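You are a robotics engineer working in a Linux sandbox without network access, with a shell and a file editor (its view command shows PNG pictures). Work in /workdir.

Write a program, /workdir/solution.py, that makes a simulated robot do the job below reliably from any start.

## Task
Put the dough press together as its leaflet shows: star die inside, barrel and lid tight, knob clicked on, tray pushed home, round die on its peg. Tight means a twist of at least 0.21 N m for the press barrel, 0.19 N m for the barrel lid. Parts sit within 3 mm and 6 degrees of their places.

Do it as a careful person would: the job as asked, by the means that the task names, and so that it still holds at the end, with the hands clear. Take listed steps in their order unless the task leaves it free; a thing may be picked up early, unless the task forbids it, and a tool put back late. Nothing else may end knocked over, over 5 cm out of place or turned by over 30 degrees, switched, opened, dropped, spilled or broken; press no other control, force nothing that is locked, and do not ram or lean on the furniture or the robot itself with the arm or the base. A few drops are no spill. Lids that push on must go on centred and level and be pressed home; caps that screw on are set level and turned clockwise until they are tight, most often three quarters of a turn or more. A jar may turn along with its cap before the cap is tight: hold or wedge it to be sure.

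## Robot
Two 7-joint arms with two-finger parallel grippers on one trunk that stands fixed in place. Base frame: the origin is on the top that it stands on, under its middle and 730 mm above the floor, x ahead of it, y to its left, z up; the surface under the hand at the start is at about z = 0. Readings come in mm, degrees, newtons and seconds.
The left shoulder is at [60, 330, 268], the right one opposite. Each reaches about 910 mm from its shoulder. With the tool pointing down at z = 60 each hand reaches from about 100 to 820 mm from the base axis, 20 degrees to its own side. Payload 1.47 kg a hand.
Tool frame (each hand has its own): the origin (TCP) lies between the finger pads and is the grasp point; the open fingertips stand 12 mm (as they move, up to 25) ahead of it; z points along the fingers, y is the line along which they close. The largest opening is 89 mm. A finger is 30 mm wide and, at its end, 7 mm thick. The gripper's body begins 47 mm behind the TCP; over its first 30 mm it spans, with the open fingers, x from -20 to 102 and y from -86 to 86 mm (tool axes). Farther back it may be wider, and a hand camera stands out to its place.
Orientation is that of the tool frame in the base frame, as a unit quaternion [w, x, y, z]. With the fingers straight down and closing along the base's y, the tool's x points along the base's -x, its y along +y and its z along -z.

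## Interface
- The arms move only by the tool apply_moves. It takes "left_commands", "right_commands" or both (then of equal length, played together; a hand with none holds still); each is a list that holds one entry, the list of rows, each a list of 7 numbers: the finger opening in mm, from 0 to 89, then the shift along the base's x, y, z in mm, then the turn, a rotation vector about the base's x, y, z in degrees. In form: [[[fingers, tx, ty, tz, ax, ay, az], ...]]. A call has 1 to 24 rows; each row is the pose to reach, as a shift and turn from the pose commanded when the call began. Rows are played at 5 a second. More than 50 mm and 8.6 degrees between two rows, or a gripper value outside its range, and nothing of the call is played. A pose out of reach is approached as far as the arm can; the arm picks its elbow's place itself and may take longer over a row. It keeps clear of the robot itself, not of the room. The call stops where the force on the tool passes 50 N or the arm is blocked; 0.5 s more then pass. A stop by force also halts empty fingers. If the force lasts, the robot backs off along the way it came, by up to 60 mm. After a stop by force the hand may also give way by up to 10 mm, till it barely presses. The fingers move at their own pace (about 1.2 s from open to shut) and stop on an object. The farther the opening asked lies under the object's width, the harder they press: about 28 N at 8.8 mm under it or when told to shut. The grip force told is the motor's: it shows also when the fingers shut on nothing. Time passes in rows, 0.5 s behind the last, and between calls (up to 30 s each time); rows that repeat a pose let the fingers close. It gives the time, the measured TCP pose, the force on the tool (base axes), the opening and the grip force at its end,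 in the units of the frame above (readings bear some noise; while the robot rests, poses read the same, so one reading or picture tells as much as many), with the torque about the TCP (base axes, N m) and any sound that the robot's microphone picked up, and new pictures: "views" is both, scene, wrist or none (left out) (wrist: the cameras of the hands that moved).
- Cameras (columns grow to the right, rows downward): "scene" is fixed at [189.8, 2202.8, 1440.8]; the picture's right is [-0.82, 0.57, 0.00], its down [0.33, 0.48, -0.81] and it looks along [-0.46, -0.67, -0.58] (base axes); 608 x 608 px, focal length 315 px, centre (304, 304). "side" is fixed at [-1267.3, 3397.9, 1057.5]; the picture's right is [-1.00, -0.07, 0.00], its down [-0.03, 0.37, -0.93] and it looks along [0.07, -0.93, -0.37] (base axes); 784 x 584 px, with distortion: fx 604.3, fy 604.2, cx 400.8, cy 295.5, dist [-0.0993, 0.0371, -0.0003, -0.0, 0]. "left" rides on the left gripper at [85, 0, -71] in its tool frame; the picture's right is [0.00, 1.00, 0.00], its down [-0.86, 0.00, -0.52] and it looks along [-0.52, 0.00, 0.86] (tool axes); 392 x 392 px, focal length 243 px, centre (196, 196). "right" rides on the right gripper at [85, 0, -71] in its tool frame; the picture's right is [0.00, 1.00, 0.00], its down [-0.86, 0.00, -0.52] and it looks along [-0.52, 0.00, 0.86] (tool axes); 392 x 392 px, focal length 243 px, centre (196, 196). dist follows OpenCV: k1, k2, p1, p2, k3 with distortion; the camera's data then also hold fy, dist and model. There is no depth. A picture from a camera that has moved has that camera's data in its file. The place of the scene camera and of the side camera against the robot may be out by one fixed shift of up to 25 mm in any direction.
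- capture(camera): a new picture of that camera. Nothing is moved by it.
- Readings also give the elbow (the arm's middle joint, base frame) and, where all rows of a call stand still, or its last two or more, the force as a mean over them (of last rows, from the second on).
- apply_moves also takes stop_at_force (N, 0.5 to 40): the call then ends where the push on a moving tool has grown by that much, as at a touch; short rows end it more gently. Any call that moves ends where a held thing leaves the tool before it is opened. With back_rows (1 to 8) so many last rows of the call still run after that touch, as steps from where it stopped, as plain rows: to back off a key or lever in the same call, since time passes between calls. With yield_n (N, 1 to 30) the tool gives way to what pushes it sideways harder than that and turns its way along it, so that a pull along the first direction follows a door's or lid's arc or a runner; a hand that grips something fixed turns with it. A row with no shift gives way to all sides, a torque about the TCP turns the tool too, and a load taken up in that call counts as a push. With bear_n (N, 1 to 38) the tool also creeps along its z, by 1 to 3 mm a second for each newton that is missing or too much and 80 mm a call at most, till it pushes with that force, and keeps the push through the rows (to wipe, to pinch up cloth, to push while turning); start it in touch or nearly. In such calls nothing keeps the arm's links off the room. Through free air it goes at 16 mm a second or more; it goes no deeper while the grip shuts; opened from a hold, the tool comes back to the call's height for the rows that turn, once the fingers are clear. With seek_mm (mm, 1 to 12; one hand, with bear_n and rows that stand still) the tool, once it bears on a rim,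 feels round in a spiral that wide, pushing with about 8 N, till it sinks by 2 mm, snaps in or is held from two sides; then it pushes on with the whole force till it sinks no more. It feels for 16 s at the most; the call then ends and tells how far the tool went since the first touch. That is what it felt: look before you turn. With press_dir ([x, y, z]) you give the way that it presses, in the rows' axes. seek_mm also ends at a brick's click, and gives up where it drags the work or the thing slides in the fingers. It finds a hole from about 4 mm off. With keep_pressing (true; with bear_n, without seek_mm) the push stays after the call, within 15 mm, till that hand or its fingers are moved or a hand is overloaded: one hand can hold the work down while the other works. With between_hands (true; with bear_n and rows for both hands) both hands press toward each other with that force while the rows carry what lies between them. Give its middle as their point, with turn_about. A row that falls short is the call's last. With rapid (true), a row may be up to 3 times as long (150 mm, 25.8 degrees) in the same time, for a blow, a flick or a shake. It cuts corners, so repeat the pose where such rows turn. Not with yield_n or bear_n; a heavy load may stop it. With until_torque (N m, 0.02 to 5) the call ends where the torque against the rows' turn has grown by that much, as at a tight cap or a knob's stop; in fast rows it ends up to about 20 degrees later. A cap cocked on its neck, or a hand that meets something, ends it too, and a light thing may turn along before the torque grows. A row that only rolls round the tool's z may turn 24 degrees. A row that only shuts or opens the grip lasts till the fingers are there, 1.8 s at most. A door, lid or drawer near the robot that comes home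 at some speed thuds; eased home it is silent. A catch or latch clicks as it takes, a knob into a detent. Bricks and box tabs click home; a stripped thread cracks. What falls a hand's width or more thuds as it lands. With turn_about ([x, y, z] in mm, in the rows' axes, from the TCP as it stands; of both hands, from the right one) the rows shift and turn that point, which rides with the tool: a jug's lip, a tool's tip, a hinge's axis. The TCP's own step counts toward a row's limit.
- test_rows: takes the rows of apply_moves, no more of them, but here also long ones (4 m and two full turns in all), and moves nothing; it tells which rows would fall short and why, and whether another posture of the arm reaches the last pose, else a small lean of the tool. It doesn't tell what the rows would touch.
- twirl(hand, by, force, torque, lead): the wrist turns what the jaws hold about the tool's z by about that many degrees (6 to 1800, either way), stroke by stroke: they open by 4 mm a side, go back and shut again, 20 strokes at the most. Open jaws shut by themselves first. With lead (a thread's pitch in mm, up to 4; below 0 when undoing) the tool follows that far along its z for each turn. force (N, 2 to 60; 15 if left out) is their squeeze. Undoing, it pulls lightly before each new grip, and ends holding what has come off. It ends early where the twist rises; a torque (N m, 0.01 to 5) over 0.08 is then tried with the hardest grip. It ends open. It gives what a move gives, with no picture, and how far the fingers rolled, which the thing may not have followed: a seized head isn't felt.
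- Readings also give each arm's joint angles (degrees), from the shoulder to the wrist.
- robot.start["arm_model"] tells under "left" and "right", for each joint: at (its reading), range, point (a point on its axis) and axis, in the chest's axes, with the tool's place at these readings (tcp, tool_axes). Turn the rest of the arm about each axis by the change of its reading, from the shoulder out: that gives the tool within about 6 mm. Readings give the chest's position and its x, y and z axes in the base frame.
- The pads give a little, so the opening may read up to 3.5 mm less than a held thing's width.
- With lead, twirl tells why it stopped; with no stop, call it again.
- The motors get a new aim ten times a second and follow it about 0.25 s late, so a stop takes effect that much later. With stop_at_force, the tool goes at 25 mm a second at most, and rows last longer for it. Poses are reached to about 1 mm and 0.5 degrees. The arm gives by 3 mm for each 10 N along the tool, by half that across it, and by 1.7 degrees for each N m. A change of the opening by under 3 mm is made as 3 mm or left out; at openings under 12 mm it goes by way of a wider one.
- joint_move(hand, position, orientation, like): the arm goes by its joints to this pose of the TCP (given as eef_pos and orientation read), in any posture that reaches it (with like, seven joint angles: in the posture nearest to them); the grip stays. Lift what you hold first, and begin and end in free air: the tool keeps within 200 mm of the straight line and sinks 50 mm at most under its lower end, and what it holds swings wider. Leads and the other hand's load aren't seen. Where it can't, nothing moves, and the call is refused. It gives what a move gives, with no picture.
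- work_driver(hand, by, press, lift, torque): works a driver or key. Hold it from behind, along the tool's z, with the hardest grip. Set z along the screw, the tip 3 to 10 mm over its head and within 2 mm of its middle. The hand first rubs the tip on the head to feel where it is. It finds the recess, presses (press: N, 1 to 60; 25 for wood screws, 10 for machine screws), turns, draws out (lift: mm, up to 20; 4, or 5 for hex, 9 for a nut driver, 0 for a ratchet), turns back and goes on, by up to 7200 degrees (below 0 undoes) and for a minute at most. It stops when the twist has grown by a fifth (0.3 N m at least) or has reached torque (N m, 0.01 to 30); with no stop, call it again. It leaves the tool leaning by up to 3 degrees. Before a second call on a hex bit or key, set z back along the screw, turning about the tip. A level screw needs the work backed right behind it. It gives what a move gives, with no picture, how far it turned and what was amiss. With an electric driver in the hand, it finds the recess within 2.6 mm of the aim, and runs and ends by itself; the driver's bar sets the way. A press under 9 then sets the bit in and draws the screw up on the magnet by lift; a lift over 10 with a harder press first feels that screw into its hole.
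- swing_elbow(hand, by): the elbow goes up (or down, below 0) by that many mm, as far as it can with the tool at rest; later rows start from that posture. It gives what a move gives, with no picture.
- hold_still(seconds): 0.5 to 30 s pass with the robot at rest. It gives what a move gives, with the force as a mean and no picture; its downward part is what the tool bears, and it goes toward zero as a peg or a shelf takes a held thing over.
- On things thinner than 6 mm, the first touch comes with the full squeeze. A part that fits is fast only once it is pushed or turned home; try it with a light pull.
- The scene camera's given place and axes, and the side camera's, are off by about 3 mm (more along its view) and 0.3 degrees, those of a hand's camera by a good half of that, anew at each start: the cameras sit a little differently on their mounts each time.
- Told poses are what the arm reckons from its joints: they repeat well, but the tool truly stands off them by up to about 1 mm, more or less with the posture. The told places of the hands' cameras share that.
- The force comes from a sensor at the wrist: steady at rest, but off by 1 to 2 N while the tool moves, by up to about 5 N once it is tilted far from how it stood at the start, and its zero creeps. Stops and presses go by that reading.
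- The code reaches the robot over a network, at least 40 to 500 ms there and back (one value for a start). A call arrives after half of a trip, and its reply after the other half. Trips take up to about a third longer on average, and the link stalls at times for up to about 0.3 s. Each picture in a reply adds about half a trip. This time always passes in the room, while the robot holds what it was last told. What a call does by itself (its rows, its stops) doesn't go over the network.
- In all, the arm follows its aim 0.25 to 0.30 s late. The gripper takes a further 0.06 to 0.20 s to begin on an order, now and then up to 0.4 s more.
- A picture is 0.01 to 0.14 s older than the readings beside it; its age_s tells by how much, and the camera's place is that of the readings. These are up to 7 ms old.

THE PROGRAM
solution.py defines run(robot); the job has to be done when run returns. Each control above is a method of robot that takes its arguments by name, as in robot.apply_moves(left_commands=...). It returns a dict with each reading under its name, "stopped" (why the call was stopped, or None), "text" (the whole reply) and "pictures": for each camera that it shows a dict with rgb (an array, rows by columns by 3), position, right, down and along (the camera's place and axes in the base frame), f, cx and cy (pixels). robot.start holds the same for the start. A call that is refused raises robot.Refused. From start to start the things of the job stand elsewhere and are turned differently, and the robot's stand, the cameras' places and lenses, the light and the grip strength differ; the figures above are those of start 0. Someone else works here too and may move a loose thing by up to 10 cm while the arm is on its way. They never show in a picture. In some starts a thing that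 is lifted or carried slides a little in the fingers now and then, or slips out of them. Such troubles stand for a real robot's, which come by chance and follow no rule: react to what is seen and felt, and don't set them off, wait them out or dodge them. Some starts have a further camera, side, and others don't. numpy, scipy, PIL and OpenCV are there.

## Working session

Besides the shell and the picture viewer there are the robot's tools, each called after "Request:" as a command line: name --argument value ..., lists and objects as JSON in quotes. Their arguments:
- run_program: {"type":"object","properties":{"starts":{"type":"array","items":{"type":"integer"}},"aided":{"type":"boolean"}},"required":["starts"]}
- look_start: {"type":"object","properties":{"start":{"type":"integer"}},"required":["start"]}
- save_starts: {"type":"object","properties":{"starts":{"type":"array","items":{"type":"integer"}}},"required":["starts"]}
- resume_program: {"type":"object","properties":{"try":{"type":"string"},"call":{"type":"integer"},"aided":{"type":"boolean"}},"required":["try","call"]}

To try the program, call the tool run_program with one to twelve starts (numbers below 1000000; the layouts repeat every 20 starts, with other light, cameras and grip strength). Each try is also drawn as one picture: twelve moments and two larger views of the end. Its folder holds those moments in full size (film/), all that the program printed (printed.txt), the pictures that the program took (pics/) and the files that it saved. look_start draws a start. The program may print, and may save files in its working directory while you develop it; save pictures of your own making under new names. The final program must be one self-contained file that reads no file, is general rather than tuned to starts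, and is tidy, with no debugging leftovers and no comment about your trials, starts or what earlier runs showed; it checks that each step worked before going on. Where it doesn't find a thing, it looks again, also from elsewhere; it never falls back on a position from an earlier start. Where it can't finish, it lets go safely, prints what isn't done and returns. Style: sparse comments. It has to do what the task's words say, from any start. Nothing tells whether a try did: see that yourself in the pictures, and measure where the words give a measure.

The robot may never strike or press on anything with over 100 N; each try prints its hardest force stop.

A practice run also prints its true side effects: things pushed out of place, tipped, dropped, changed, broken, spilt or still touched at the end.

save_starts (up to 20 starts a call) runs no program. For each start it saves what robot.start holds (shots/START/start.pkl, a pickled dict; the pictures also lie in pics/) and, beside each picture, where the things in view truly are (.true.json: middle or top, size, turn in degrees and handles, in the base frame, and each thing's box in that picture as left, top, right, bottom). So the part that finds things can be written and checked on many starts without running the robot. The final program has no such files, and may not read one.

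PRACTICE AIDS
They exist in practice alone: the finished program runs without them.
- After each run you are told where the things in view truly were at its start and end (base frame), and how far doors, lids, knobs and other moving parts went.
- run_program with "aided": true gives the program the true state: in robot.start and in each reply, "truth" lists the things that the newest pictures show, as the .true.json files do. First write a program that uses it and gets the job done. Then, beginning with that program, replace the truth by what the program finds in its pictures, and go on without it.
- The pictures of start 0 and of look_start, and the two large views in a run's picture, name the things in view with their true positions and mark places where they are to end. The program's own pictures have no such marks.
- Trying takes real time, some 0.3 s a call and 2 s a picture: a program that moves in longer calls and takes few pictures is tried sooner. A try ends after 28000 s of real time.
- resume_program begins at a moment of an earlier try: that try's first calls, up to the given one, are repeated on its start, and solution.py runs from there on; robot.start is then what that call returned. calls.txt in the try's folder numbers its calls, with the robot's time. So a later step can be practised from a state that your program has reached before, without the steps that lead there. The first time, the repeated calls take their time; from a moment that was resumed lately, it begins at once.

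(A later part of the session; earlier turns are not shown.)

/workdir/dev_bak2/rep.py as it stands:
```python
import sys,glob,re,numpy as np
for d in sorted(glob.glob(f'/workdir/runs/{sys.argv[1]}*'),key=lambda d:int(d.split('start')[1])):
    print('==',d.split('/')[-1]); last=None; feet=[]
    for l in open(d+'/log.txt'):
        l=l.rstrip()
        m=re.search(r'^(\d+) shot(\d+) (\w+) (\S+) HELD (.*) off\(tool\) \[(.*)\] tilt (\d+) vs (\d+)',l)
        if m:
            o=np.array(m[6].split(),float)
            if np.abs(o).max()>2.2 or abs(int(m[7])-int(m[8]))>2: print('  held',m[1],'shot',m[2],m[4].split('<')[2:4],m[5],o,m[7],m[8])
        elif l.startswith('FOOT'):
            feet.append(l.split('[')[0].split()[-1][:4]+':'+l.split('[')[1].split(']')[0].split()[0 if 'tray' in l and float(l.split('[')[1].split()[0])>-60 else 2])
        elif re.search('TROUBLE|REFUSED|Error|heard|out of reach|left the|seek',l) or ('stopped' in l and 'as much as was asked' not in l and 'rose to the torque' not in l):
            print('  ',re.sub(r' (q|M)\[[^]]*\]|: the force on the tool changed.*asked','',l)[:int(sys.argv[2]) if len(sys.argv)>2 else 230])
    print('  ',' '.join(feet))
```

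```bash
cd /workdir; cat dev/p6_look.py dev/p7_hands.py
```

```text
# Looking round

YAWS = np.arange(-180.0, 180.0, 15.0)
# Places to look at, from the stand
SURVEY = [(-30, 270), (-50, -300), (-170, 60), (-170, -150), (130, 250), (100, -200), (-180, 280), (-150, -400),
          (110, 0), (60, -430), (260, 250), (260, -380)]
# And round the robot's own feet
NOOKS = [(90, 170), (90, -170), (190, 440), (190, -440), (-30, 170), (-30, -170)]


class Looker(Mover):
    """Keeps the bench's model up to date from the wrist cameras."""

    def __init__(self, robot):
        super().__init__(robot)
        self.doubt = {}

    def look_at(self, target, distance, yaws=YAWS, leans=(0, 15, 30), hands=HANDS):
        """A view of this point, or None where no camera gets there."""
        poses, options = [], []
        for yaw, lean in itertools.product(yaws, leans):
            R = turn(Z, yaw) @ turn(Y, lean) @ DOWN
            poses.append(Pose(np.asarray(target, float) - distance * R @ turn(Y, 9) @ CAMERA_ALONG - R @ CAMERA_AT, R))
        for hand in hands:
            things, table = self.tool_gap(poses, self.tool_balls(hand))
            extra = BARRED * ((things < ROOM) | (table < self.cruise() - 10)) + np.tile(1 - np.array(leans) / 30, len(yaws))
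            _, q, cost = self.cheapest(hand, [[pose] for pose in poses], extra + 1.5 * (hand in self.parked))
            options.append((cost, hand, q))
        cost, hand, q = min(options, key=lambda option: option[0])
        if cost >= BARRED:
            return None
        self.travel(hand, q)
        if self.opening[hand] < 80:
            self.grip(hand, 89)
        return self.look(hand)

    def candidates(self, view, name):
        """Blobs of the part's colour that are neither on the leaflet, nor in the kit next door, nor another part."""
        bench, colour, found = self.bench, PARTS[name].colour, []
        twins = [piece for twin, pose in bench.parts.items() if twin != name and PARTS[twin].colour == colour
                 for piece in PARTS[twin].at(pose)]
        for blob in view.blobs(colour):
            spot = view.on_level(blob.centre, 10)
            sight = np.linspace(view.camera.p, spot, 60)
            own = view.misfit(blob.outline, twins) > 3
            if own.sum() < 20 or norm(spot - view.camera.p) > 800 or (spot - bench.stand.p > [370, 540, np.inf]).any():
                continue
            if bench.leaflet is not None and bench.leaflet_distance(sight).min() < -6:
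                continue
            centre = blob.centre if own.all() else blob.outline[own].mean(0)
            found.append(Blob(int(blob.area * own.mean()), centre, blob.outline[own], blob.beside[own], blob.hidden))
        return found

    def sighting(self, view, name):
        """The least doubtful pose of the part in this view, as (doubt, pose), or None."""
        part, known, found = PARTS[name], self.bench.parts.get(name), []
        rests = [] if name in self.bench.tumbled else resting_poses(name)[:2 if part.height > 100 else 1]
        for blob in self.candidates(view, name):
            if blob.hidden > 0.45:
                continue
            fits = []
            if known is not None and norm(view.project(known.at(part.middle)) - blob.centre) * view.scale(known.p) < 60:
                fits.append(fit_pose([(view, blob)], part, known, 3))
            if not fits or fits[0][1] > 0.9:
                for rest in rests:
                    middle = view.on_level(blob.centre, rest.at(part.middle)[2])
                    pose, error = fit_resting([(view, blob)], name, rest, middle, 3)
                    fits.append((pose, error + 0.4 * (known is not None)))
            found += [(error + 6 * blob.hidden + norm(pose.p - view.camera.p) / 200, pose) for pose, error in fits if error < 2.2]
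        return min(found, key=lambda sighting: sighting[0], default=None)

    def note(self, view):
        """Bring the loose parts up to date from this view; returns the names seen."""
        bench, seen = self.bench, set()
        for name in STEPS:
            loose = name not in bench.fitted and all(load.name != name for load in self.load.values() if load)
            sighting = loose and self.sighting(view, name)
            if sighting:
                (doubt, pose), old = sighting, bench.parts.get(name)
                if old is None or doubt < self.doubt[name] + 0.5 or norm(old.p - pose.p) > 15 and doubt < 4.5:
                    bench.parts[name], self.doubt[name] = pose, doubt
                seen.add(name)
        return seen

    def find_stand(self):
        spots = [(350, 60, 0), (330, -120, 0), (300, 220, 0), (330, -260, 0)]
        for view in itertools.chain(map(self.look, HANDS), (self.look_at(spot, 430) for spot in spots)):
            blob = view and stand_blob(view)
            stand = fit_stand(view) if blob and blob.hidden < 0.4 else None
            if stand is not None and abs(stand.p[2]) < 12:
                return upright(*stand.p[:2], heading(stand.R[:, 0]))
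        raise Trouble("the stand was not found")

    def survey(self):
        """Find the stand, tune both cameras on it, and find the leaflet and the parts."""
        bench, views = self.bench, []
        bench.stand = self.find_stand()
        for hand in ("right", "left"):
            outward = heading(bench.stand.p - self.arms[hand].foot)
            for yaw in sorted((60, 180, 300), key=lambda a: a * self.arms[hand].inward):
                view = self.look_at(bench.stand.at([-15, -35, 30]), 300, outward + yaw + np.array([-20, 0, 20]), (0, 15), [hand])
                if view and fit_stand(view, bench.stand):
                    views.append((hand, view))
        if any(sum(h == hand for h, _ in views) < 2 for hand in HANDS):
            raise Trouble("the stand could not be seen from enough sides")
        bench.stand, self.fix = calibrate(views, bench.stand)
        for hand, view in views:
            view.camera = view.told * self.fix[hand]
        bench.leaflet = min((fit_leaflet(view, bench.stand) for _, view in views), key=lambda fit: fit[1])[0]
        for y in (-60, -160, 40):
            view = bench.leaflet is None and self.look_at(bench.stand.at([150, y, 40]), 380, leans=(0, 15))
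            if view:
                bench.leaflet = fit_leaflet(view, bench.stand)[0]
        for _, view in views:
            self.note(view)
        self.search(STEPS, [bench.stand.at([x, y, 0]) for x, y in SURVEY])

    def search(self, names, spots):
        """Look at these spots till the parts are all seen well."""
        for spot in spots:
            if all(name in self.bench.parts and self.doubt[name] < 4.5 for name in names):
                return
            view = self.look_at(spot, 430)
            if view:
                self.note(view)

    def examine(self, name, first):
        """Look from three sides at what a (view, blob) pair shows; take it for the part if its shape fits."""
        sights, spot = [first], first[0].on_level(first[1].centre, 20)
        for yaw in (0, 120, 240):
            view = self.look_at(spot, 280, yaw + np.arange(-50, 51, 25), (0, 15))
            pairs = [(view, blob) for blob in self.candidates(view, name) if blob.hidden < 0.45] if view else []
            pairs = [pair for pair in pairs if crossing(sights + [pair])[1] < 25]
            if pairs:
                sights.append(max(pairs, key=lambda pair: pair[1].area))
                spot = np.clip(crossing(sights)[0], spot - [80, 80, 20], spot + [80, 80, 200])
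        if len(sights) > 1:
            pose, error = fit_anywhere(sights[len(sights) > 2:], name, [self.bench.stand * SEATS[name].pose()])
            if error < 3 and PARTS[name].lowest(pose) > -7:
                self.bench.parts[name], self.doubt[name] = pose, 4.0

    def hunt(self, name, spots):
        """Look at these spots for a part that may have come to rest on anything and any way up."""
        self.bench.tumbled.add(name)
        for spot in spots:
            view = self.look_at(spot, 430)
            blobs = self.candidates(view, name) if view else []
            for blob in sorted(blobs, key=lambda blob: -blob.area)[:2]:
                if name not in self.bench.parts and blob.area * view.scale(spot) ** 2 > 150:
                    self.examine(name, (view, blob))
            if name in self.bench.parts:
                return

    def locate(self, name):
        bench = self.bench
        if name not in bench.parts:
            last = bench.last_seen.get(name, bench.stand.p)
            spots = [last] + [bench.stand.at([x, y, 0]) for x, y in SURVEY] + [np.array([x, y, 0]) for x, y in NOOKS]
            spots.sort(key=lambda spot: norm(spot - last))
            if name not in bench.tumbled:
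                self.search([name], spots[:4])
            if name not in bench.parts:
                self.hunt(name, spots)
        if name not in bench.parts:
            raise Missing(f"the {name} was not found")
        return bench.parts[name]

    def still_there(self, hand, name):
        """Look again; whether the part is about where it was."""
        before, view = self.bench.parts[name], self.look(hand)
        self.doubt[name] += 2
        if name not in self.note(view) and bare_share(view, PARTS[name], before) > 0.55:
            self.bench.forget(name)
            return False
        now = self.bench.parts[name]
        return norm(now.p - before.p) < 10 and norm(rotvec(now.R @ before.R.T)) < 10


# Picking up and setting down

LEANS = (0, 15, -15, 30, -30, 45, -45, 56, -56)
GRIP = 14.0


@dataclass
class Grasp(Pose):
    """The tool's pose in a part's frame, the part's width there, and how little the grasp is liked."""
    width: float
    cost: float = 0.0

    @property
    def opening(self):
        return max(self.width + 12, 30)


def tips_at(tips, R, width, cost=0.0):
    return Grasp(tips - tip_reach(width) * R[:, 2], R, width, cost)


def holds(name, pose):
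    """For a part in this pose: its width between the fingers, the lines they can close along, and spots for the pads."""
    part, up = PARTS[name], pose.R[2]
    if name == TRAY and abs(up[1]) > 0.7:
        return part.height, [Z], [part.middle + [x, 20 * np.sign(up[1]), 0] for x in (42, -42)]
    if name == TRAY:
        return part.width, [Y], [part.middle + x * X for x in (0, 32, -32)]
    lines = [turn(Z, heading(up) + spin) @ Y for spin in range(0, 180, 15)]
    lines = [line for line in lines if abs(line @ up) < 0.3]
    if name == BARREL and pose.tilt > 135:
        return 59, lines, [12 * Z]
    return part.width, lines, [height * Z for height in {BARREL: (56, 80), PLUNGER: (60, 85)}.get(name, [part.height / 2])]


def free_grasps(name, pose, rest, leans=LEANS):
    """Grasps that keep the fingertips off the ground both in this pose and in that resting pose."""
    width, lines, spots = holds(name, pose)
    grounds = [(p.R[2], PARTS[name].lowest(p) - p.p[2]) for p in (pose, rest)]
    grasps = []
    for y, spot, lean in itertools.product(lines, spots, leans):
        z = turn(y, lean) @ np.cross(y, np.cross(y, pose.R[2]))
        z /= norm(z)
        x = np.cross(y, z)
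        if any(z @ up > -0.45 for up, _ in grounds):
            continue
        room = [min(((spot + u * x) @ up - level - 3 - 15 * abs(x @ up) - (width / 2 + 13) * abs(y @ up)) / -(z @ up)
                    for up, level in grounds) for u in (0, 9, -9)]
        deepest, u = max(zip(np.minimum(room, 14), (0, 9, -9)), key=lambda option: option[0] - abs(option[1]) / 9)
        for depth, roll in itertools.product([deepest, 4][:int(deepest > -1) + int(deepest > 9)], (1, -1)):
            grasps.append(tips_at(spot + u * x + depth * z, np.c_[roll * x, roll * y, z], width,
                                  (14 - depth) / 3 + abs(lean) / 30))
    return grasps


def gripper_gap(first, second):
    """Room between two grippers that hold one part by these grasps, as one comes and as the other goes."""
    ours, theirs = hand_balls(first.opening), hand_balls(second.opening)
    return min((norm(first.backed(a).at(ours[:, :3])[:, None] - second.backed(b).at(theirs[:, :3]))
                - ours[:, 3:] - theirs[:, 3]).min() for a, b in ((0, 0), (0, 15), (0, 35), (15, 0), (35, 0)))


class Hands(Looker):
    def descents(self, hand, poses, opening, skip=(), load=None):
        """For tool poses near things: the posture over each, and the cost of going straight down from there."""
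        balls = hand_balls(opening)
        q, cost = np.zeros((len(poses), 7)), np.full(len(poses), 2 * BARRED)
        things, table = self.tool_gap(poses, balls, skip)
        clear = np.nonzero((things >= 1.5) & (table >= 0.5))[0]
        if len(clear):
            poses = [poses[k] for k in clear]
            lifts = self.lifts(poses, self.tool_balls(hand, load), 35) if load else self.lifts(poses, balls, 110)
            things = np.min([self.tool_gap(poses, balls, skip, share * lifts)[0] for share in (0, 0.1, 0.25, 0.5, 0.75, 1)], 0)
            q[clear], cost[clear] = self.postures(hand, [[pose.shifted(lift * Z), pose] for pose, lift in zip(poses, lifts)])
            cost[clear] += crowding(things)
        return q, cost

    def choose(self, name, grasps, afterwards):
        """The cheapest hand, grasp and posture over it; afterwards(hand, grasp) is the cost of what follows."""
        pose, options, best, least = self.bench.parts[name], [], None, BARRED
        for grasp in list(grasps):
            balls = hand_balls(grasp.opening)
            way = (pose * grasp).at(balls[:, :3]) + LIFTS[:6, None, None] * Z
            if (solid_distance(way, pose, PARTS[name].pieces) - balls[:, 3]).min() < 0.5:
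                grasps = [g for g in grasps if g is not grasp]
        for hand in HANDS if grasps else ():
            q, cost = self.descents(hand, [pose * grasp for grasp in grasps], grasps[0].opening, [name])
            options += zip(cost + [grasp.cost for grasp in grasps], itertools.repeat(hand), grasps, q)
        for k, (cost, hand, grasp, q) in enumerate(sorted(options, key=lambda option: option[0])):
            if cost > least - 1.5 or best and k > 40:
                break
            cost += afterwards(hand, grasp)
            if cost < least:
                best, least = (hand, grasp, q), cost
        if best is None:
            raise Awkward(f"there was no way to take the {name}")
        return best

    def close_on(self, hand, goal, grasp):
        """Move in to the goal and shut the fingers. Returns whether they now hold something of the right width."""
        if self.touch(hand, goal, 8, 5):
            return False
        self.grip(hand, grasp.width - GRIP)
        return abs(self.width(hand) - grasp.width + 1.5) < 4

    def pick(self, name, grasps, afterwards):
        """Take the part by one of these grasps and lift it. Returns the hand, or None where it has to be sought anew."""
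        part, bench = PARTS[name], self.bench
        hand, grasp, q = self.choose(name, grasps, afterwards)
        self.travel(hand, q)
        self.grip(hand, grasp.opening)
        if not self.still_there(hand, name):
            return None
        self.go(hand, (bench.parts[name] * grasp).shifted(55 * Z))
        if not self.still_there(hand, name):
            return None
        pose = bench.parts[name]
        self.go(hand, (pose * grasp).shifted(50 * Z))
        view = self.close_on(hand, pose * grasp, grasp) and self.look(hand)
        if not view or bare_share(view, part, pose) > 0.6:
            self.grip(hand, grasp.opening + 6)
            self.go(hand, (pose * grasp).shifted(55 * Z))
            bench.forget(name)
            self.whim += 2
            return None
        held = view.tool.inverse() * bench.parts.pop(name)
        held.p[1] = grasp.inverse().p[1]
        sag = None if name == PLUNGER else fit_slide(view, part, view.tool * held)
        self.load[hand] = Load(name, held, self.width(hand), settled(name, pose), sag)
        self.rise(hand)
        return hand

    def check_hold(self, hand):
        """See whether the part has slid in the fingers since it was taken, and allow for it."""
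        load, view = self.load[hand], self.look(hand)
        sag = None if load.sag is None else fit_slide(view, PARTS[load.name], view.tool * load.held)
        if sag is not None and abs(sag - load.sag) > 2:
            load.held = load.held.shifted((load.sag - sag) * view.tool.R[2])

    def let_go(self, hand, pose):
        """Open the fingers and leave the part in this pose."""
        load, self.load[hand] = self.load[hand], None
        self.bench.parts[load.name], self.doubt[load.name] = pose, 3.0
        self.grip(hand, max(load.width + 14, 30))

    def free_spots(self, hand, name):
        """Clear places on the table that this arm reaches with ease."""
        bench, arm = self.bench, self.arms[hand]
        spots = np.array([(x, y, 0) for x in range(200, 601, 40) for y in range(-520, 441, 40)], float)
        room = np.min([np.minimum(bench.room_distance(spots + z * Z), bench.clutter_distance(spots + z * Z, [name]))
                       for z in (10, 60)], 0)
        cost = np.abs(norm(spots - arm.foot) - 400) + norm(spots - bench.stand.p) / 3 + 4 * np.maximum(0, 130 - room) \
            + 1000 * (room < 75)
        return spots[np.argsort(cost)[:12:2]]

    def set_down_plan(self, hand, load, then=()):
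        """The best place to rest the load so that one of the grasps in then can take it again.

        Returns its pose there, a posture over it, and the cost."""
        places = [upright(*spot[:2], yaw) * load.rest for spot in self.free_spots(hand, load.name) for yaw in YAWS[::2]]
        poses = [place * load.held.inverse() for place in places]
        q, cost = self.descents(hand, poses, max(load.width + 14, 30), [load.name], load)
        cost += np.arange(len(places)) // 12 / 4
        if then:
            cost += np.min([self.descents(hand, [place * g for place in places], g.opening, [load.name])[1] for g in then], 0)
        best = int(np.argmin(cost))
        return places[best], q[best], cost[best]

    def set_down(self, hand, then=()):
        load = self.load[hand]
        place, q, cost = self.set_down_plan(hand, load, then)
        if cost >= BARRED:
            place, q, cost = self.set_down_plan(hand, load)
        if cost >= BARRED:
            raise Trouble(f"there was no place to set the {load.name} down")
        self.travel(hand, q)
        goal = place * load.held.inverse()
        self.go(hand, goal.shifted(25 * Z))
        self.touch(hand, goal.shifted(-14 * Z))
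        self.let_go(hand, place)
        self.go(hand, self.aim[hand].backed(50).shifted(10 * Z))

    def move(self, name, rest, then=()):
        """Take the part and set it on a free spot in this resting pose."""
        grasps = free_grasps(name, self.bench.parts[name], rest)
        hand = self.pick(name, grasps, lambda hand, g: self.set_down_plan(hand, Load(name, g.inverse(), g.width, rest))[2])
        if hand:
            self.load[hand].rest = rest
            self.set_down(hand, then)

    def meeting(self, giver, first, seconds):
        """Where the hands can meet in the air: the part's pose, the taker's grasp and each arm's posture before it."""
        taker, options = other(giver), []
        spots = [np.array([x, y, z]) for x in (250, 330) for y in (-120, 0, 120) for z in (250, 340)]
        turns = [turn(Z, 90 * self.arms[taker].inward + swing) @ turn(Y, pitch) @ turn(Z, roll)
                 for swing in (-25, 25) for pitch in (90, 130) for roll in range(0, 360, 45)]
        for second in seconds:
            places = [Pose(spot, R) * second.inverse() for spot in spots for R in turns]
            q, cost = {}, np.array([place.p[2] / 100 for place in places])
            for hand, grasp in ((giver, first), (taker, second)):
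                tracks = [[(place * grasp).backed(80), place * grasp] for place in places]
                q[hand], strain = self.postures(hand, tracks)
                for poses in zip(*tracks):
                    cost += strain / 2 + crowding(self.tool_gap(poses, hand_balls(grasp.opening))[0] - ROOM)
            for k in np.argsort(cost)[:20]:
                if between(self.arms[giver].balls(q[giver][k]), self.arms[taker].balls(q[taker][k])[0])[0] > ROOM:
                    options.append((cost[k], places[k], second, {hand: q[hand][k] for hand in HANDS}))
        cost, *plan = min(options, key=lambda option: option[0], default=[BARRED])
        if cost >= BARRED:
            raise Trouble("there was no place for the hands to meet")
        return plan

    def turn_over(self, name, then):
        """Take a part that lies the wrong way up, pass it to the other hand and set it on its foot."""
        pose, seconds = self.bench.parts[name], free_grasps(name, upright(), upright(), (0,))

        def partners(grasp):
            merits = [min(gripper_gap(grasp, second), 12) - second.cost / 3 for second in seconds]
            return [seconds[k] for k in np.argsort(merits)[:-3:-1] if merits[k] > 1]

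        giver = self.pick(name, free_grasps(name, pose, pose, LEANS[:5]), lambda _, grasp: BARRED * (not partners(grasp)))
        if not giver:
            return
        taker, load = other(giver), self.load[giver]
        first = load.held.inverse()
        first = Grasp(first.p, first.R, load.width)
        place, second, postures = self.meeting(giver, first, partners(first))
        self.travel(giver, postures[giver])
        self.grip(taker, second.opening + 4)
        self.follow(taker, postures[taker])
        self.go(giver, place * first)
        self.go(taker, (place * second).backed(40))
        if not self.close_on(taker, place * second, second):
            self.grip(taker, second.opening + 4)
            self.go(taker, (place * second).backed(80))
            raise Trouble(f"the {name} could not be passed to the other hand")
        self.load = {giver: None, taker: Load(name, second.inverse(), self.width(taker), upright())}
        self.grip(giver, first.opening)
        self.go(giver, (place * first).backed(80))
        self.go(taker, (place * second).backed(80))
        self.set_down(taker, then)

    def straighten(self, name, then):
        """Bring the part a step nearer to standing on its foot where one of the grasps in then can take it."""
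        pose = self.bench.parts[name]
        rest = settled(name, pose)
        try:
            if pose.tilt > 115 or name == TRAY and abs(pose.R[2, 1]) > 0.7:
                self.turn_over(name, then)
            else:
                self.move(name, upright(), then)
        except Awkward:
            if rest.tilt < 1:
                raise
            self.move(name, rest, free_grasps(name, rest, upright(), (40, -40))[:4])
```

```bash
cd /workdir; cat dev/p8_job.py dev/dbg.py; cat dev/feas.py; cat dev/rep.py
```

```text
# The job

# Heights of the fingertips over a round part's foot as it is put in place
TIPS = {STAR_DIE: [4.5], BARREL: [62, 80], PLUNGER: [92], LID: [3], KNOB: [4], ROUND_DIE: [2.5]}
# Where the tray's middle is along its rails as it is set on the plate, and how far its ends are from the middle
MOUTH, TRAY_END = -120.0, 56.0
FINGERTIPS = np.array([(x, y, 0) for x in (-15, 15) for y in (-7, 7)])


def seating_grasps(name):
    """Grasps by which the part can be put in place: from above, or across the tray with the fingertips over the rails."""
    width = PARTS[name].width
    if name != TRAY:
        return [tips_at(height * Z, turn(Z, yaw) @ DOWN, width, 3 * k) for k, height in enumerate(TIPS[name]) for yaw in YAWS]
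    grasps = []
    for end, x, lean, roll in itertools.product((0, 180), (-44, -33, -22), (-10, 0, 10, 20, 30), (0, 180)):
        tips = turn(Z, end) @ [x, 0, 11 + 15 * abs(np.sin(np.radians(lean)))]
        grasps.append(tips_at(tips, turn(Z, end) @ turn(Y, -lean) @ DOWN @ turn(Z, roll), width))
    return grasps


class Job(Hands):
    def foot(self, hand):
        """The pose of the held part in the stand's frame."""
        return self.bench.stand.inverse() * self.pose(hand) * self.load[hand].held

    def seating_plan(self, hand, load):
        """How best to bring the load to its seat: its pose at the end, a posture to begin from, and the cost."""
        if load.name == TRAY:
            return self.sliding_plan(hand, load)
        seat, grasp = SEATS[load.name], load.held.inverse()
        places = [self.bench.stand * seat.pose(yaw) for yaw in YAWS]
        poses = [place * grasp for place in places]
        balls = hand_balls(max(load.width + 14, 30))
        things = self.tool_gap(poses, balls[balls[:, 2] < -15], [load.name])[0]
        lift = max(seat.entry + 35, self.cruise() + 5) - seat.z
        best, q, cost = self.cheapest(hand, [[pose.shifted(lift * Z), pose] for pose in poses], crowding(things))
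        return places[best], q, cost

    def sliding_plan(self, hand, load):
        """The tray is slid in as far as the gripper has room, if it can be till the plate bears it."""
        grasp, stops = load.held.inverse(), np.linspace(MOUTH, SEATS[TRAY].x, 34)
        yaw = 180 * (grasp.at(tip_reach(load.width) * Z)[0] > 0)
        places = [self.bench.stand * upright(x, 0, yaw, PLATE_TOP) for x in stops]
        poses = [place * grasp for place in places]
        balls = hand_balls(load.width + 14)
        balls[balls[:, 2] < -30, 3] += 2.5
        room = np.minimum.accumulate(self.tool_gap(poses, balls, [TRAY])[0])
        last = max(int((room > 0.5).sum()) - 1, 0)
        q, cost = self.descents(hand, poses[:1], load.width, [TRAY], load)
        cost = cost[0] + self.postures(hand, [[poses[0], poses[last]]])[1][0] / 2
        return places[last], q[0], cost + (len(stops) - last) / 8 + max(0, -72 - stops[last]) + BARRED * (stops[last] < -82)

    def fetch(self, name):
        """Find the part, set it right if need be, take it and bring it to the press. Returns the hand and its goal."""
        grasps = seating_grasps(name)
        for _ in range(10):
            try:
                if self.locate(name).tilt > 3:
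                    raise Awkward(f"the {name} does not stand on its foot")
                hand = self.pick(name, grasps, lambda h, g: self.seating_plan(h, Load(name, g.inverse(), g.width, upright()))[2])
            except Awkward:
                self.straighten(name, grasps[::len(grasps) // 8])
                continue
            if hand:
                place, q, cost = self.seating_plan(hand, self.load[hand])
                if cost >= BARRED:
                    raise Trouble(f"there was no way to put the {name} in place")
                self.travel(hand, q)
                self.check_hold(hand)
                return hand, place
        raise Trouble(f"the {name} could not be taken")

    def lower(self, name):
        """Fetch a round part and lower it till it rests where it should. Returns the hand, which has let go."""
        (hand, place), seat = self.fetch(name), SEATS[name]
        load = self.load[hand]
        self.go(hand, (place * load.held.inverse()).shifted((seat.entry + 18 - seat.z) * Z))
        for _ in range(3):
            self.touch(hand, self.aim[hand].shifted((seat.z - 12 - self.foot(hand).p[2]) * Z))
            self.check_hold(hand)
            if self.foot(hand).p[2] < seat.z + seat.proud + (15 if name == PLUNGER else 2):
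                self.let_go(hand, place)
                return hand
            self.play(hand, np.zeros((3, 6)), bear_n=8, seek_mm=5)
            self.go(hand, self.aim[hand].shifted(2 * Z))
        raise Trouble(f"the {name} did not go down into its place")

    def feel(self, hand, top, R, opening):
        """Touch down with the fingertips on this point of the stand's frame. Returns how far over it they stopped."""
        goal = tips_at(self.bench.stand.at(top), R, opening)
        self.go(hand, Pose(np.r_[self.aim[hand].p[:2], goal.p[2] + 22], self.aim[hand].R))
        self.grip(hand, opening)
        self.go(hand, goal.shifted(18 * Z))
        self.touch(hand, goal.shifted(-6 * Z), step=1.5)
        return self.pose(hand).p[2] - goal.p[2]

    def standing_out(self, hand, name):
        """How far a round part's top stands over its place."""
        seat, axes = SEATS[name], self.aim[hand].R
        R = turn(Z, heading(axes[:, 1]) - 90) @ DOWN
        return self.feel(hand, seat.pose().at(PARTS[name].height * Z), R, seat.feeler)

    def conclude(self, hand, name, fault):
        """Take the hand away, and count the part as fitted unless there is a fault."""
        self.go(hand, self.aim[hand].shifted(25 * Z))
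        if fault:
            self.bench.forget(name, self.pose(hand).p)
            raise Trouble(f"the {name} {fault}")
        self.bench.fitted.add(name)

    def drop_in(self, name):
        hand = self.lower(name)
        self.conclude(hand, name, abs(self.standing_out(hand, name)) > 2.2 and "does not sit in its place")

    def twirl(self, hand, by, **options):
        text = self.call("twirl", hand=hand, by=by, force=15, lead=float(np.copysign(3, by)), **options)["text"]
        self.aimed(hand)
        self.opening[hand] = self.width(hand)
        return text

    def screw_on(self, name):
        hand = self.lower(name)
        grasp, opening = self.aim[hand], self.opening[hand]
        tight = any("rose to the torque" in self.twirl(hand, 1100, torque=0.35) for _ in range(2))
        fault = abs(self.standing_out(hand, name)) > 2.2 or not tight
        if fault:
            self.go(hand, self.aim[hand].shifted(5 * Z))
            self.grip(hand, opening)
            self.touch(hand, grasp.shifted(-3 * Z))
            self.twirl(hand, -900)
            self.grip(hand, opening)
        self.conclude(hand, name, fault and "did not screw down tight")

    def click_on(self, name):
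        hand, clicked = self.lower(name), False
        height = self.standing_out(hand, name)
        for force in (33, 40):
            if not clicked and height > -3:
                heard = "snap" in self.line(hand, self.aim[hand].shifted(-30 * Z), 1.5, stop_at_force=force)["text"]
                before, height = height, self.standing_out(hand, name)
                clicked = heard or before - height > 0.7
        self.conclude(hand, name, (abs(height) > 2.2 or height > 0.8 and not clicked) and "did not click on")

    def push_home(self, x):
        """Push the tray, its middle now at x, to its stop with shut fingertips. Returns the hand and how far it is out."""
        stand, home, balls, options = self.bench.stand, SEATS[TRAY].x, hand_balls(0), []
        rim = SEATS[TRAY].pose().at([-TRAY_END, 0, PARTS[TRAY].height])

        def behind(x, lean, roll):
            R = turn(Y, -lean) @ DOWN @ turn(Z, roll)
            return stand * tips_at(np.array([x - TRAY_END - (FINGERTIPS @ R[0]).max(), 0, 25]), R, 0)

        for first, last, roll in itertools.product((-10, 0, 10, 20), (8, 16, 25), range(0, 360, 45)):
            poses = [behind(*step, roll) for step in np.linspace([x - 9, first], [home, last], 6)]
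            feeling = tips_at(stand.at(rim), poses[-1].R, 0)
            room = self.tool_gap(poses + [feeling], balls[balls[:, 2] < -15], [TRAY])[0].min()
            options.append((crowding(room) + abs(last - first) / 15 + 2 * (roll % 90 > 0), poses[0], poses[-1]))
        extra, starts, ends = zip(*sorted(options, key=lambda option: option[0])[:30])
        plans = []
        for hand in HANDS:
            q, cost = self.descents(hand, starts, 0, [TRAY])
            cost += extra + self.postures(hand, list(zip(starts, ends)))[1] + 3 * (hand in self.parked)
            plans += zip(cost, itertools.repeat(hand), q, starts, ends)
        cost, hand, q, start, end = min(plans, key=lambda plan: plan[0])
        if cost >= BARRED:
            raise Trouble("there was no room to push the tray home")
        self.travel(hand, q)
        self.grip(hand, 0)
        self.go(hand, start.shifted(30 * Z))
        if self.touch(hand, start, step=4):
            return hand, np.inf
        self.touch(hand, end.shifted(6 * stand.R[:, 0]), 8, 3)
        tips = (stand.inverse() * self.pose(hand)).at(FINGERTIPS + tip_reach(0) * Z)
        short = home - TRAY_END - tips[:, 0].max()
        print('SHORT', round(short, 1), np.round(end.R[0], 1))
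        self.go(hand, self.aim[hand].shifted(-4 * stand.R[:, 0]))
        return hand, max(abs(short), abs(self.feel(hand, rim, end.R, 0)) if abs(short) < 3 else 0)

    def start_tray(self):
        """Fetch the tray, set its front on the plate and slide it between the rails. Returns how far along it is."""
        (hand, place), stand = self.fetch(TRAY), self.bench.stand
        way = stand.R[:, 0]
        reach = (place.p - stand.p) @ way
        mouth = (place * self.load[hand].held.inverse()).shifted((MOUTH - reach) * way)
        self.go(hand, mouth.shifted(24 * Z))
        self.check_hold(hand)
        for _ in range(4):
            if self.foot(hand).p[2] > PLATE_TOP + 2:
                self.line(hand, self.aim[hand].shifted((PLATE_TOP - 3 - self.foot(hand).p[2]) * Z), 1.5, stop_at_force=4)
        self.touch(hand, self.aim[hand].shifted((reach - MOUTH) * way + Z), 8, 3)
        x = self.foot(hand).p[0]
        if x < min(reach - 5, -80):
            raise Trouble("the tray caught on its rails")
        self.let_go(hand, stand * upright(x, 0, 0, PLATE_TOP))
        self.go(hand, self.aim[hand].backed(35))
        return x

    def slide_in(self, name):
        pose = self.bench.stand.inverse() * self.locate(name)
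        x, y, z = pose.p - PLATE_TOP * Z
        on_rails = x > -86 and abs(y) < 4 and abs(z) < 3 and pose.tilt < 4 and abs(pose.R[1, 0]) < 0.1
        hand, out = self.push_home(x if on_rails else self.start_tray())
        self.bench.parts[name] = self.bench.stand * SEATS[name].pose()
        self.conclude(hand, name, out > 2.5 and "is not home")

    def recover(self):
        """After trouble: put down what is held, to be looked at anew, and plan a little differently from now on."""
        self.whim += 2
        self.call("hold_still", seconds=2.0)
        for hand in HANDS:
            self.aimed(hand)
        for hand, load in list(self.load.items()):
            if load:
                self.set_down(hand)
                self.bench.forget(load.name, self.pose(hand).p)

    def fit(self, name):
        step = {BARREL: self.screw_on, LID: self.screw_on, KNOB: self.click_on, TRAY: self.slide_in}.get(name, self.drop_in)
        troubles, self.whim = [], 0.0
        while len(troubles) < 7 and sum(isinstance(trouble, Missing) for trouble in troubles) < 2:
            try:
                if troubles:
                    self.recover()
                return step(name)
            except Trouble as trouble:
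                troubles.append(trouble)
        raise troubles[-1]

    def withdraw(self):
        """Leave nothing in the hands, and take them out of the way."""
        for hand in HANDS:
            for _ in range(3):
                try:
                    self.aimed(hand)
                    if self.load[hand]:
                        self.put_away(hand)
                    self.park(hand, self.joints(other(hand)))
                    break
                except Trouble:
                    self.whim += 2

    def put_away(self, hand):
        try:
            self.set_down(hand)
        except Trouble:
            if self.load[hand]:
                self.touch(hand, self.aim[hand].shifted(-self.aim[hand].p[2] * Z), step=4)
                self.let_go(hand, self.pose(hand) * self.load[hand].held)


def run(robot):
    job = Job(robot)
    try:
        job.survey()
        for name in STEPS:
            job.fit(name)
    except Trouble as trouble:
        print(f"Stopped, as {trouble}. Not fitted: {', '.join(name for name in STEPS if name not in job.bench.fitted)}.")
    job.withdraw()


import pickle as _pk, time as _time
np.set_printoptions(suppress=True,linewidth=200,precision=1)
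_print=print; _LOG=open('log.txt','w')
def print(*a,**k):
    _print(*a,file=_LOG,flush=True)
    if str(a[0]).startswith('Stopped'): _print(*a)
SHOTS=[]; TRUTH={}; NCALL=[0]
class _Robot:
    def __init__(s,r): s.r=r; s.start=r.start; s.Refused=r.Refused; s.job=None
    def __getattr__(s,control):
        def f(**a):
            import sys
            self=s.job
            fr=sys._getframe(2); names=[]
            while fr and len(names)<5 and fr.f_code.co_name not in('run','<module>'):
                if fr.f_code.co_name not in('play','<genexpr>','<lambda>','look','line','w','call'): names.append(fr.f_code.co_name)
                fr=fr.f_back
            where='<'.join(names)
            try: r=getattr(s.r,control)(**a)
            except s.Refused as e:
                print('REFUSED',where,e); raise
            self.state.update(r); NCALL[0]+=1
            if r.get('truth'): TRUTH.update({o['name']:o for o in r['truth']})
            h=a.get('hand') or a.get('camera') or ('left' if 'left_commands' in a else 'right' if 'right_commands' in a else None)
            if control=='capture':
                L=self.load[h]
                SHOTS.append(dict(r['pictures'][h],hand=h,tag=where,pose=(self.pose(h).p,self.pose(h).R),st={k:v for k,v in self.state.items() if k not in('pictures','arm_model','text')},
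                  fix=self.fix[h] and (self.fix[h].p,self.fix[h].R),load=L and (L.name,L.held.p,L.held.R),truth=r.get('truth'),call=NCALL[0],
                  leaflet=self.bench.leaflet and (self.bench.leaflet.p,self.bench.leaflet.R),
                  stand=self.bench.stand and (self.bench.stand.p,self.bench.stand.R),parts={n:(p.p,p.R) for n,p in self.bench.parts.items()}))
                note=''
                if L and r.get('truth'):
                    n=L.name; T=self.pose(h); P=T*L.held
                    for o in r['truth']:
                        if o['name']==n: note=f" HELD {n} off(tool) {(np.array(o['centre'])-P.at(PARTS[n].middle))@T.R} tilt {o['tilt']} vs {P.tilt:.0f}"
                print(f'{NCALL[0]} shot{len(SHOTS)-1} {h} {where}'+note)
            elif control=='hold_still':
                if 'heard' in r['text']: print('heard while still',[l for l in r['text'].split('\n') if 'heard' in l])
            elif h:
                known=('clock','left_','right_','chest','head pan','left joints','right joints','hardest press','stops so far')
                extra=[l for l in r['text'].split('\n') if not l.startswith(known)]
                opt={k:v for k,v in a.items() if k not in('hand','position','orientation','like') and 'commands' not in k}
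                P=self.pose(h)
                print(f"{NCALL[0]} t{r['clock']} {h[0]} {where} {opt or ''} p{P.p} tilt{np.degrees(np.arccos(np.clip(-P.R[2,2],-1,1))):.1f} F{np.array(r[h+'_force'])} M{r[h+'_moment']} w{self.width(h)}/{r[h+'_finger_force']} q{self.joints(h).round().astype(int).tolist()}"+(f" like-err{np.abs(self.joints(h)-a['like']).max():.0f}" if 'like' in a else '')+(' !! '+' | '.join(extra) if extra else ''))
            return r
        return f
_init=Mover.__init__
def _i(self,robot):
    robot=_Robot(robot); robot.job=self; _init(self,robot)
Mover.__init__=_i
_ti=Trouble.__init__
def _t(self,*a): _ti(self,*a); print('TROUBLE',type(self).__name__,*a)
Trouble.__init__=_t
def _wrap(cls,name,show):
    f=getattr(cls,name)
    def w(self,*a,**k):
        t=_time.process_time(); r=f(self,*a,**k); m=show(self,a,r)
        if m is not None: print(name.upper(),m,f'cpu{_time.process_time()-t:.1f}')
        return r
    setattr(cls,name,w)
def _cmp(self,n):
    p=self.bench.parts.get(n); o=TRUTH.get(n)
    return f"{n} {p and p.at(PARTS[n].middle)} tilt {p and round(p.tilt)} truth {o and (o['centre'],o['tilt'])}"
_wrap(Job,'feel',lambda s,a,r:f'{r:.1f}')
_wrap(Job,'push_home',lambda s,a,r:f'from {a[0]:.1f} out {r[1]:.1f}')
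_wrap(Job,'foot',lambda s,a,r:f'{s.load[a[0]].name} {r.p}')
_wrap(Job,'examine',lambda s,a,r:_cmp(s,a[0]))
_wrap(Job,'choose',lambda s,a,r:_cmp(s,a[0])+f' {r[0]} n{len(a[1])}')
_wrap(Job,'route',lambda s,a,r:f'{len(r)}' if len(r)>1 else None)
_wrap(Job,'meeting',lambda s,a,r:f'{r[0].p}')
_wrap(Job,'survey',lambda s,a,r:f'{s.bench.stand.p} {heading(s.bench.stand.R[:,0]):.2f} leaflet {s.bench.leaflet and s.bench.leaflet.p} {s.doubt}')
_fs=fit_slide
def fit_slide(*a):
    r=_fs(*a); print('SLIDE',r); return r
def _save():
    _pk.dump(SHOTS,open('shots.pkl','wb'))
_run=run
def run(robot):
    t=_time.process_time()
    try: _run(robot)
    except Exception as e:
        import traceback; print(traceback.format_exc()); _print('EXC',repr(e)[:150])
    finally:
        _save(); print('cpu',round(_time.process_time()-t),'calls',NCALL[0])
exec(open('/workdir/dev/common.py').read())
import time
SH={0:(0,-100),3:(0,-200),6:(0,50),9:(-50,0),10:(-50,-50),11:(0,-100),12:(-100,0),13:(-50,50),14:(0,-100),15:(-50,50),16:(-50,-50)}
def setup(i):
    class R: start=pickle.load(open(f'/workdir/shots/{i}/start.pkl','rb'))
    j=Job(R); T={}
    for f in glob.glob(f'/workdir/shots/{i}/pics/*.true.json'): T.update({o['name']:o for o in json.load(open(f))['things']})
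    j.bench.stand=upright(*(np.array([370,30])+SH.get(i,(0,0))))
    c=T['dough press leaflet']['centre']; j.bench.leaflet=upright(c[0]-96.5,c[1])
    for n in PARTS:
        if n not in T: print('missing',n); continue
        o=T[n]; x,y,_=o['centre']
        j.bench.parts[n]=upright(x,y,o['yaw'])*resting_poses(n)[1] if o['tilt']>45 else upright(x,y,o['yaw']+90)
    return j
class Done(Exception): pass
def dry(j,n,log):
    """plan fetch without moving"""
    G=seating_grasps(n); then=G[::len(G)//8]
    def pick(name,grasps,aft):
        h,g,q=j.choose(name,grasps,aft); pose=j.bench.parts[name]
        c=j.descents(h,[pose*g],g.opening,[name])[1][0]; lean=np.degrees(np.arccos(min(1,-(pose*g).R[2,2])))
        log.append(f"{h[0]}{lean:.0f}:{c:.0f}+{aft(h,g):.0f}")
        j.load[h]=Load(name,g.inverse(),g.width,settled(name,j.bench.parts.pop(name))); return h
    def set_down(h,then=()):
        L=j.load[h]; p,q,c=j.set_down_plan(h,L,then); log.append(f'down{c:.0f}'); j.bench.parts[L.name]=p; j.load[h]=None
    def meeting(*a):
        r=Job.meeting(j,*a); log.append(f'meet{r[0].p.round()}'); h=other(a[0]); j.load={a[0]:None,h:Load(n,r[1].inverse(),r[1].width,upright())}; set_down(h,then); raise Done
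    j.pick,j.set_down,j.meeting=pick,set_down,meeting
    for _ in range(4):
        try:
            if j.bench.parts[n].tilt>3: raise Awkward()
            h=j.pick(n,G,lambda h,g:j.seating_plan(h,Load(n,g.inverse(),g.width,upright()))[2])
            if n==TRAY: log.append(f'to{(j.seating_plan(h,j.load[h])[0].p-j.bench.stand.p)[0]:.0f}')
            j.load[h]=None; return True
        except Awkward:
            try: j.straighten(n,then)
            except Done: pass
            except Trouble as e: log.append('FAIL '+str(e)); j.load={h:None for h in HANDS}; return False
if __name__=='__main__':
  for i in map(int,sys.argv[1:]):
    j=setup(i); out=[]; t=time.time()
    for n in PARTS:
        if n not in j.bench.parts: continue
        log=[]; dry(j,n,log)
        out.append(n.split()[-1][:4]+' '+' '.join(log)); j.bench.parts[n]=j.bench.stand*SEATS[n].pose(); j.bench.fitted.add(n)
    print(i,' | '.join(out),f'{time.time()-t:.0f}s',flush=True)
import sys,glob,re,numpy as np
W=int(sys.argv[2]) if len(sys.argv)>2 else 200
for d in sorted(glob.glob(f'/workdir/runs/{sys.argv[1]}*'),key=lambda d:int(d.split('start')[1])):
    print('==',d.split('/')[-1]); feet=[]; t=0
    for l in open(d+'/log.txt'):
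        l=l.rstrip()
        m=re.search(r'^\d+ t([\d.]+) ',l)
        if m: t=m[1]
        m=re.search(r'^(\d+) shot(\d+) (\w+) (\S+) HELD (.*) off\(tool\) \[(.*)\] tilt (\d+) vs (\d+)',l)
        if m:
            o=np.array(m[6].split(),float)
            if np.abs(o).max()>2.5 or abs(int(m[7])-int(m[8]))>3: print('  held',m[1],'shot',m[2],m[4].split('<')[:2],m[5],o,m[7],m[8])
        elif l.startswith('FEEL'): feet.append('('+l.split()[1]+')')
        elif l.startswith('SHORT'): feet.append(l)
        elif l.startswith('PUSH'): feet.append('push'+l.split('from')[1].split('cpu')[0])
        elif l.startswith('TROUBLE Awkward') and 'does not stand' in l: pass
        elif re.search(r'TROUBLE|REFUSED|Error|EXAMINE|MEETING|heard(?!: snap)|out of reach|left the|seek|Stopped|line \d+',l) or ('stopped' in l and 'as much as was asked' not in l and 'rose to the torque' not in l):
            print('  ',re.sub(r' (q|M)\[[^]]*\]|: the force on the tool changed.*asked|; the commanded pose.*','',l)[:W])
        if 'heard: snap' in l: feet.append('snap')
    print('  ',' '.join(feet),'t',t,l)
```

```bash
cd /workdir; cat dev/common.py; python3 dev/rep.py 014 200 | uniq -c | head -90
```

```text
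import pickle,json,sys,glob
from PIL import Image
for f in sorted(glob.glob('/workdir/dev/p[0-9]_*.py')): exec(compile(open(f).read(),f,'exec'))
np.set_printoptions(suppress=True,linewidth=200,precision=2)
def q2R(q): return Rotation.from_quat([q[1],q[2],q[3],q[0]]).as_matrix()
def startview(i,h):
    s=pickle.load(open(f'/workdir/shots/{i}/start.pkl','rb'))
    return View(s['pictures'][h],Pose(np.array(s[h+'_eef_pos']),q2R(s[h+'_orientation'])),89)
def shotview(s,g=None):
    if g is None: g=s['st'][s['hand']+'_grip_width'] if 'st' in s else 89
    return View(s,Pose(*s['pose']),g)
def overlay(v,pieces=(),pts=None,sc=3,crop=None):
    im=cv2.resize(np.clip(v.rgb,0,255).astype(np.uint8),None,fx=sc,fy=sc,interpolation=cv2.INTER_CUBIC)
    for p in pieces:
        h=cv2.convexHull(((v.project(p)+0.5)*sc-0.5).astype(np.float32))
        cv2.polylines(im,[np.round(h*8).astype(np.int32)],True,(255,255,255),1,cv2.LINE_AA,3)
    if pts is not None:
        for q in pts:
            x,y=np.round((q+0.5)*sc-0.5).astype(int)
            if 0<=x<im.shape[1] and 0<=y<im.shape[0]: im[y,x]=(0,255,255)
    if crop is not None:
        c,w=crop; x,y=(np.array(c)*sc).astype(int); im=np.pad(im,((w,w),(w,w),(0,0)))[y+w//2:y+w//2+w,x+w//2:x+w//2+w]
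    return im[::-1,::-1]
def tile(ims,cols,out):
    ims=list(ims); ims+= [np.zeros_like(ims[0])]*(-len(ims)%cols)
    Image.fromarray(np.vstack([np.hstack(ims[i:i+cols]) for i in range(0,len(ims),cols)])).save(out)
def load_shots(run):
    S=pickle.load(open(glob.glob(f'/workdir/runs/{run}*')[0]+'/shots.pkl','rb'))
    return S
def sview(s,S=None):
    v=shotview(s)
    f=s['fix'] or (S and next((t['fix'] for t in S if t['fix'] and t['hand']==s['hand']),None))
    if f: v.camera=v.told*Pose(*f)
    return v
def true_pose(o):
    n=o['name']; c=np.array(o['centre'],float)
    if o['tilt']==0: return upright(c[0],c[1],o['yaw']+90,round(c[2]-PARTS[n].height/2-0.01))
def things(s): return {o['name']:o for o in s['truth'] or []}
def middle(n): return PARTS[n].middle
def tilt(p): return p.tilt
      1 == 014_start10
     14    TROUBLE Awkward there was no way to take the press barrel
      1    Stopped, as there was no way to take the press barrel. Not fitted: press barrel, plunger, barrel lid, palm knob, catch tray, round die.
      1    (-0.5) t 144.6 cpu 11 calls 77
      1 == 014_start11
      1    TROUBLE Awkward there was no way to take the press barrel
      1   held 189 shot 32 ['check_hold', 'fetch'] barrel lid [ 1.1  0.8 -4.4] 0 0
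      1   held 195 shot 33 ['check_hold', 'lower'] barrel lid [ 0.9  0.7 -5.1] 0 0
     14    TROUBLE Awkward there was no way to take the palm knob
      1    Stopped, as there was no way to take the palm knob. Not fitted: palm knob, catch tray, round die.
      1    (0.2) (0.3) (0.3) (0.6) t 468.2 cpu 24 calls 212
      1 == 014_start12
      1    82 t123.8 r rise<pick<move<straighten<fetch  p[ 208.7 -332.6  121.3] tilt46.5 F[ 0.5  0.1 -0.2] w32.9/0.0 !! stopped in row 5 (right hand): the held thing left the tool
      1    TROUBLE Trouble the press barrel slipped out of the fingers
      1    EXAMINE press barrel [ 197.5 -324.8   26.8] tilt 95 truth ([198.0, -325.0, 27.0], 95) cpu1.7
      1   held 170 shot 33 ['check_hold', 'fetch'] plunger [-0.3 -0.5  4.9] 1 0
      1   held 177 shot 34 ['check_hold', 'lower'] plunger [0.4 0.5 4.3] 1 0
     14    TROUBLE Awkward there was no way to take the palm knob
      1    Stopped, as there was no way to take the palm knob. Not fitted: palm knob, catch tray, round die.
      1    (0.0) (-0.3) (0.2) (0.2) t 473.9 cpu 24 calls 228
      1 == 014_start13
      1    TROUBLE Awkward there was no way to take the barrel lid
      1    (0.2) (-0.4) (0.2) (0.5) (1.0) snap (-0.1) SHORT 0.3 [-0.9 -0.   0.4] (0.3) push -57.4 out 0.3  (0.4) t 784.4 cpu 29 calls 343
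      1 == 014_start16
      1    TROUBLE Awkward there was no way to take the press barrel
      1    TROUBLE Trouble there was no way to put the catch tray in place
      1    EXAMINE catch tray [440.6 320.5  13. ] tilt 0 truth ([440.0, 320.0, 13.0], 0) cpu1.7
      1    305 t586.6 l rise<pick<fetch<start_tray<slide_in  p[455.9 282.2 114.5] tilt10.0 F[ 0.3 -0.5  0.9] w42.0/0.1 !! stopped in row 5 (left hand): the held thing left the tool
      1    TROUBLE Trouble the catch tray slipped out of the fingers
      1    EXAMINE catch tray [443.  315.9  13. ] tilt 0 truth ([442.0, 316.0, 13.0], 0) cpu1.4
      1    TROUBLE Trouble the catch tray is not home
      1    EXAMINE catch tray None tilt None truth ([298.0, -21.0, 25.0], 0) cpu1.7
      1    EXAMINE catch tray None tilt None truth ([298.0, -21.0, 25.0], 0) cpu2.3
      1    EXAMINE catch tray None tilt None truth ([298.0, -21.0, 25.0], 0) cpu1.3
      1    EXAMINE catch tray None tilt None truth ([298.0, -21.0, 25.0], 0) cpu2.2
      1    EXAMINE catch tray None tilt None truth ([298.0, -21.0, 25.0], 0) cpu1.5
      1    EXAMINE catch tray None tilt None truth ([298.0, -21.0, 25.0], 0) cpu1.9
      1    EXAMINE catch tray None tilt None truth ([298.0, -21.0, 25.0], 0) cpu4.7
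      1    EXAMINE catch tray None tilt None truth ([298.0, -21.0, 25.0], 0) cpu1.8
      1    EXAMINE catch tray None tilt None truth ([298.0, -21.0, 25.0], 0) cpu1.9
      1    EXAMINE catch tray None tilt None truth ([298.0, -21.0, 25.0], 0) cpu1.4
      1    EXAMINE catch tray [261.6 -48.6  47.2] tilt 68 truth ([298.0, -21.0, 25.0], 0) cpu1.4
      8    TROUBLE Awkward there was no way to take the catch tray
      1    Stopped, as there was no way to take the catch tray. Not fitted: catch tray, round die.
      1    (0.6) (0.5) (0.6) (0.7) (1.1) snap (0.1) SHORT 5.3 [ 0.  -1.   0.3] push -74.9 out 5.3  t 962.5 cpu 60 calls 548
      1 == 014_start17
      1    TROUBLE Awkward there was no way to take the press barrel
     14    TROUBLE Awkward there was no way to take the palm knob
      1    Stopped, as there was no way to take the palm knob. Not fitted: palm knob, catch tray, round die.
      1    (0.4) (0.1) (0.3) (0.7) t 500.5 cpu 23 calls 208
      1 == 014_start18
      1    TROUBLE Awkward there was no way to take the barrel lid
      1    269 t603.3 r follow<travel<fetch<start_tray<slide_in  p[367.6 181.8 242.1] tilt16.3 F[-0.8 -0.4  0.1] w41.6/0.0 like-err4 !! heard: thud | stopped (right hand): the held thing left the tool
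      1    TROUBLE Trouble the catch tray slipped out of the fingers
      1    EXAMINE catch tray [406.6 182.2  13. ] tilt 0 truth ([407.0, 182.0, 13.0], 0) cpu1.5
      1    TROUBLE Trouble the catch tray is not home
      1    EXAMINE catch tray None tilt None truth ([348.0, 30.0, 25.0], 0) cpu1.6
      1    EXAMINE catch tray None tilt None truth ([348.0, 30.0, 25.0], 0) cpu1.8
      2    EXAMINE catch tray None tilt None truth ([348.0, 30.0, 25.0], 0) cpu1.3
      1    EXAMINE catch tray None tilt None truth ([348.0, 30.0, 25.0], 0) cpu1.5
      1    EXAMINE catch tray None tilt None truth ([348.0, 30.0, 25.0], 0) cpu2.1
      2    EXAMINE catch tray None tilt None truth ([348.0, 30.0, 25.0], 0) cpu1.4
      1    EXAMINE catch tray None tilt None truth ([348.0, 30.0, 25.0], 0) cpu1.7
      1    EXAMINE catch tray None tilt None truth ([348.0, 30.0, 25.0], 0) cpu1.8
      1    EXAMINE catch tray None tilt None truth ([348.0, 30.0, 25.0], 0) cpu1.9
      1    EXAMINE catch tray None tilt None truth ([348.0, 30.0, 25.0], 0) cpu1.6
      1    EXAMINE catch tray [311.1  -0.7  42.7] tilt 67 truth ([348.0, 30.0, 25.0], 0) cpu1.3
     10    TROUBLE Awkward there was no way to take the catch tray
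      1    Stopped, as there was no way to take the catch tray. Not fitted: catch tray, round die.
      1    (0.1) (-0.2) (-0.5) (-0.2) (0.9) snap (-0.1) SHORT 4.8 [0.  1.  0.3] push -60.7 out 4.8  t 1066.3 cpu 57 calls 545
```

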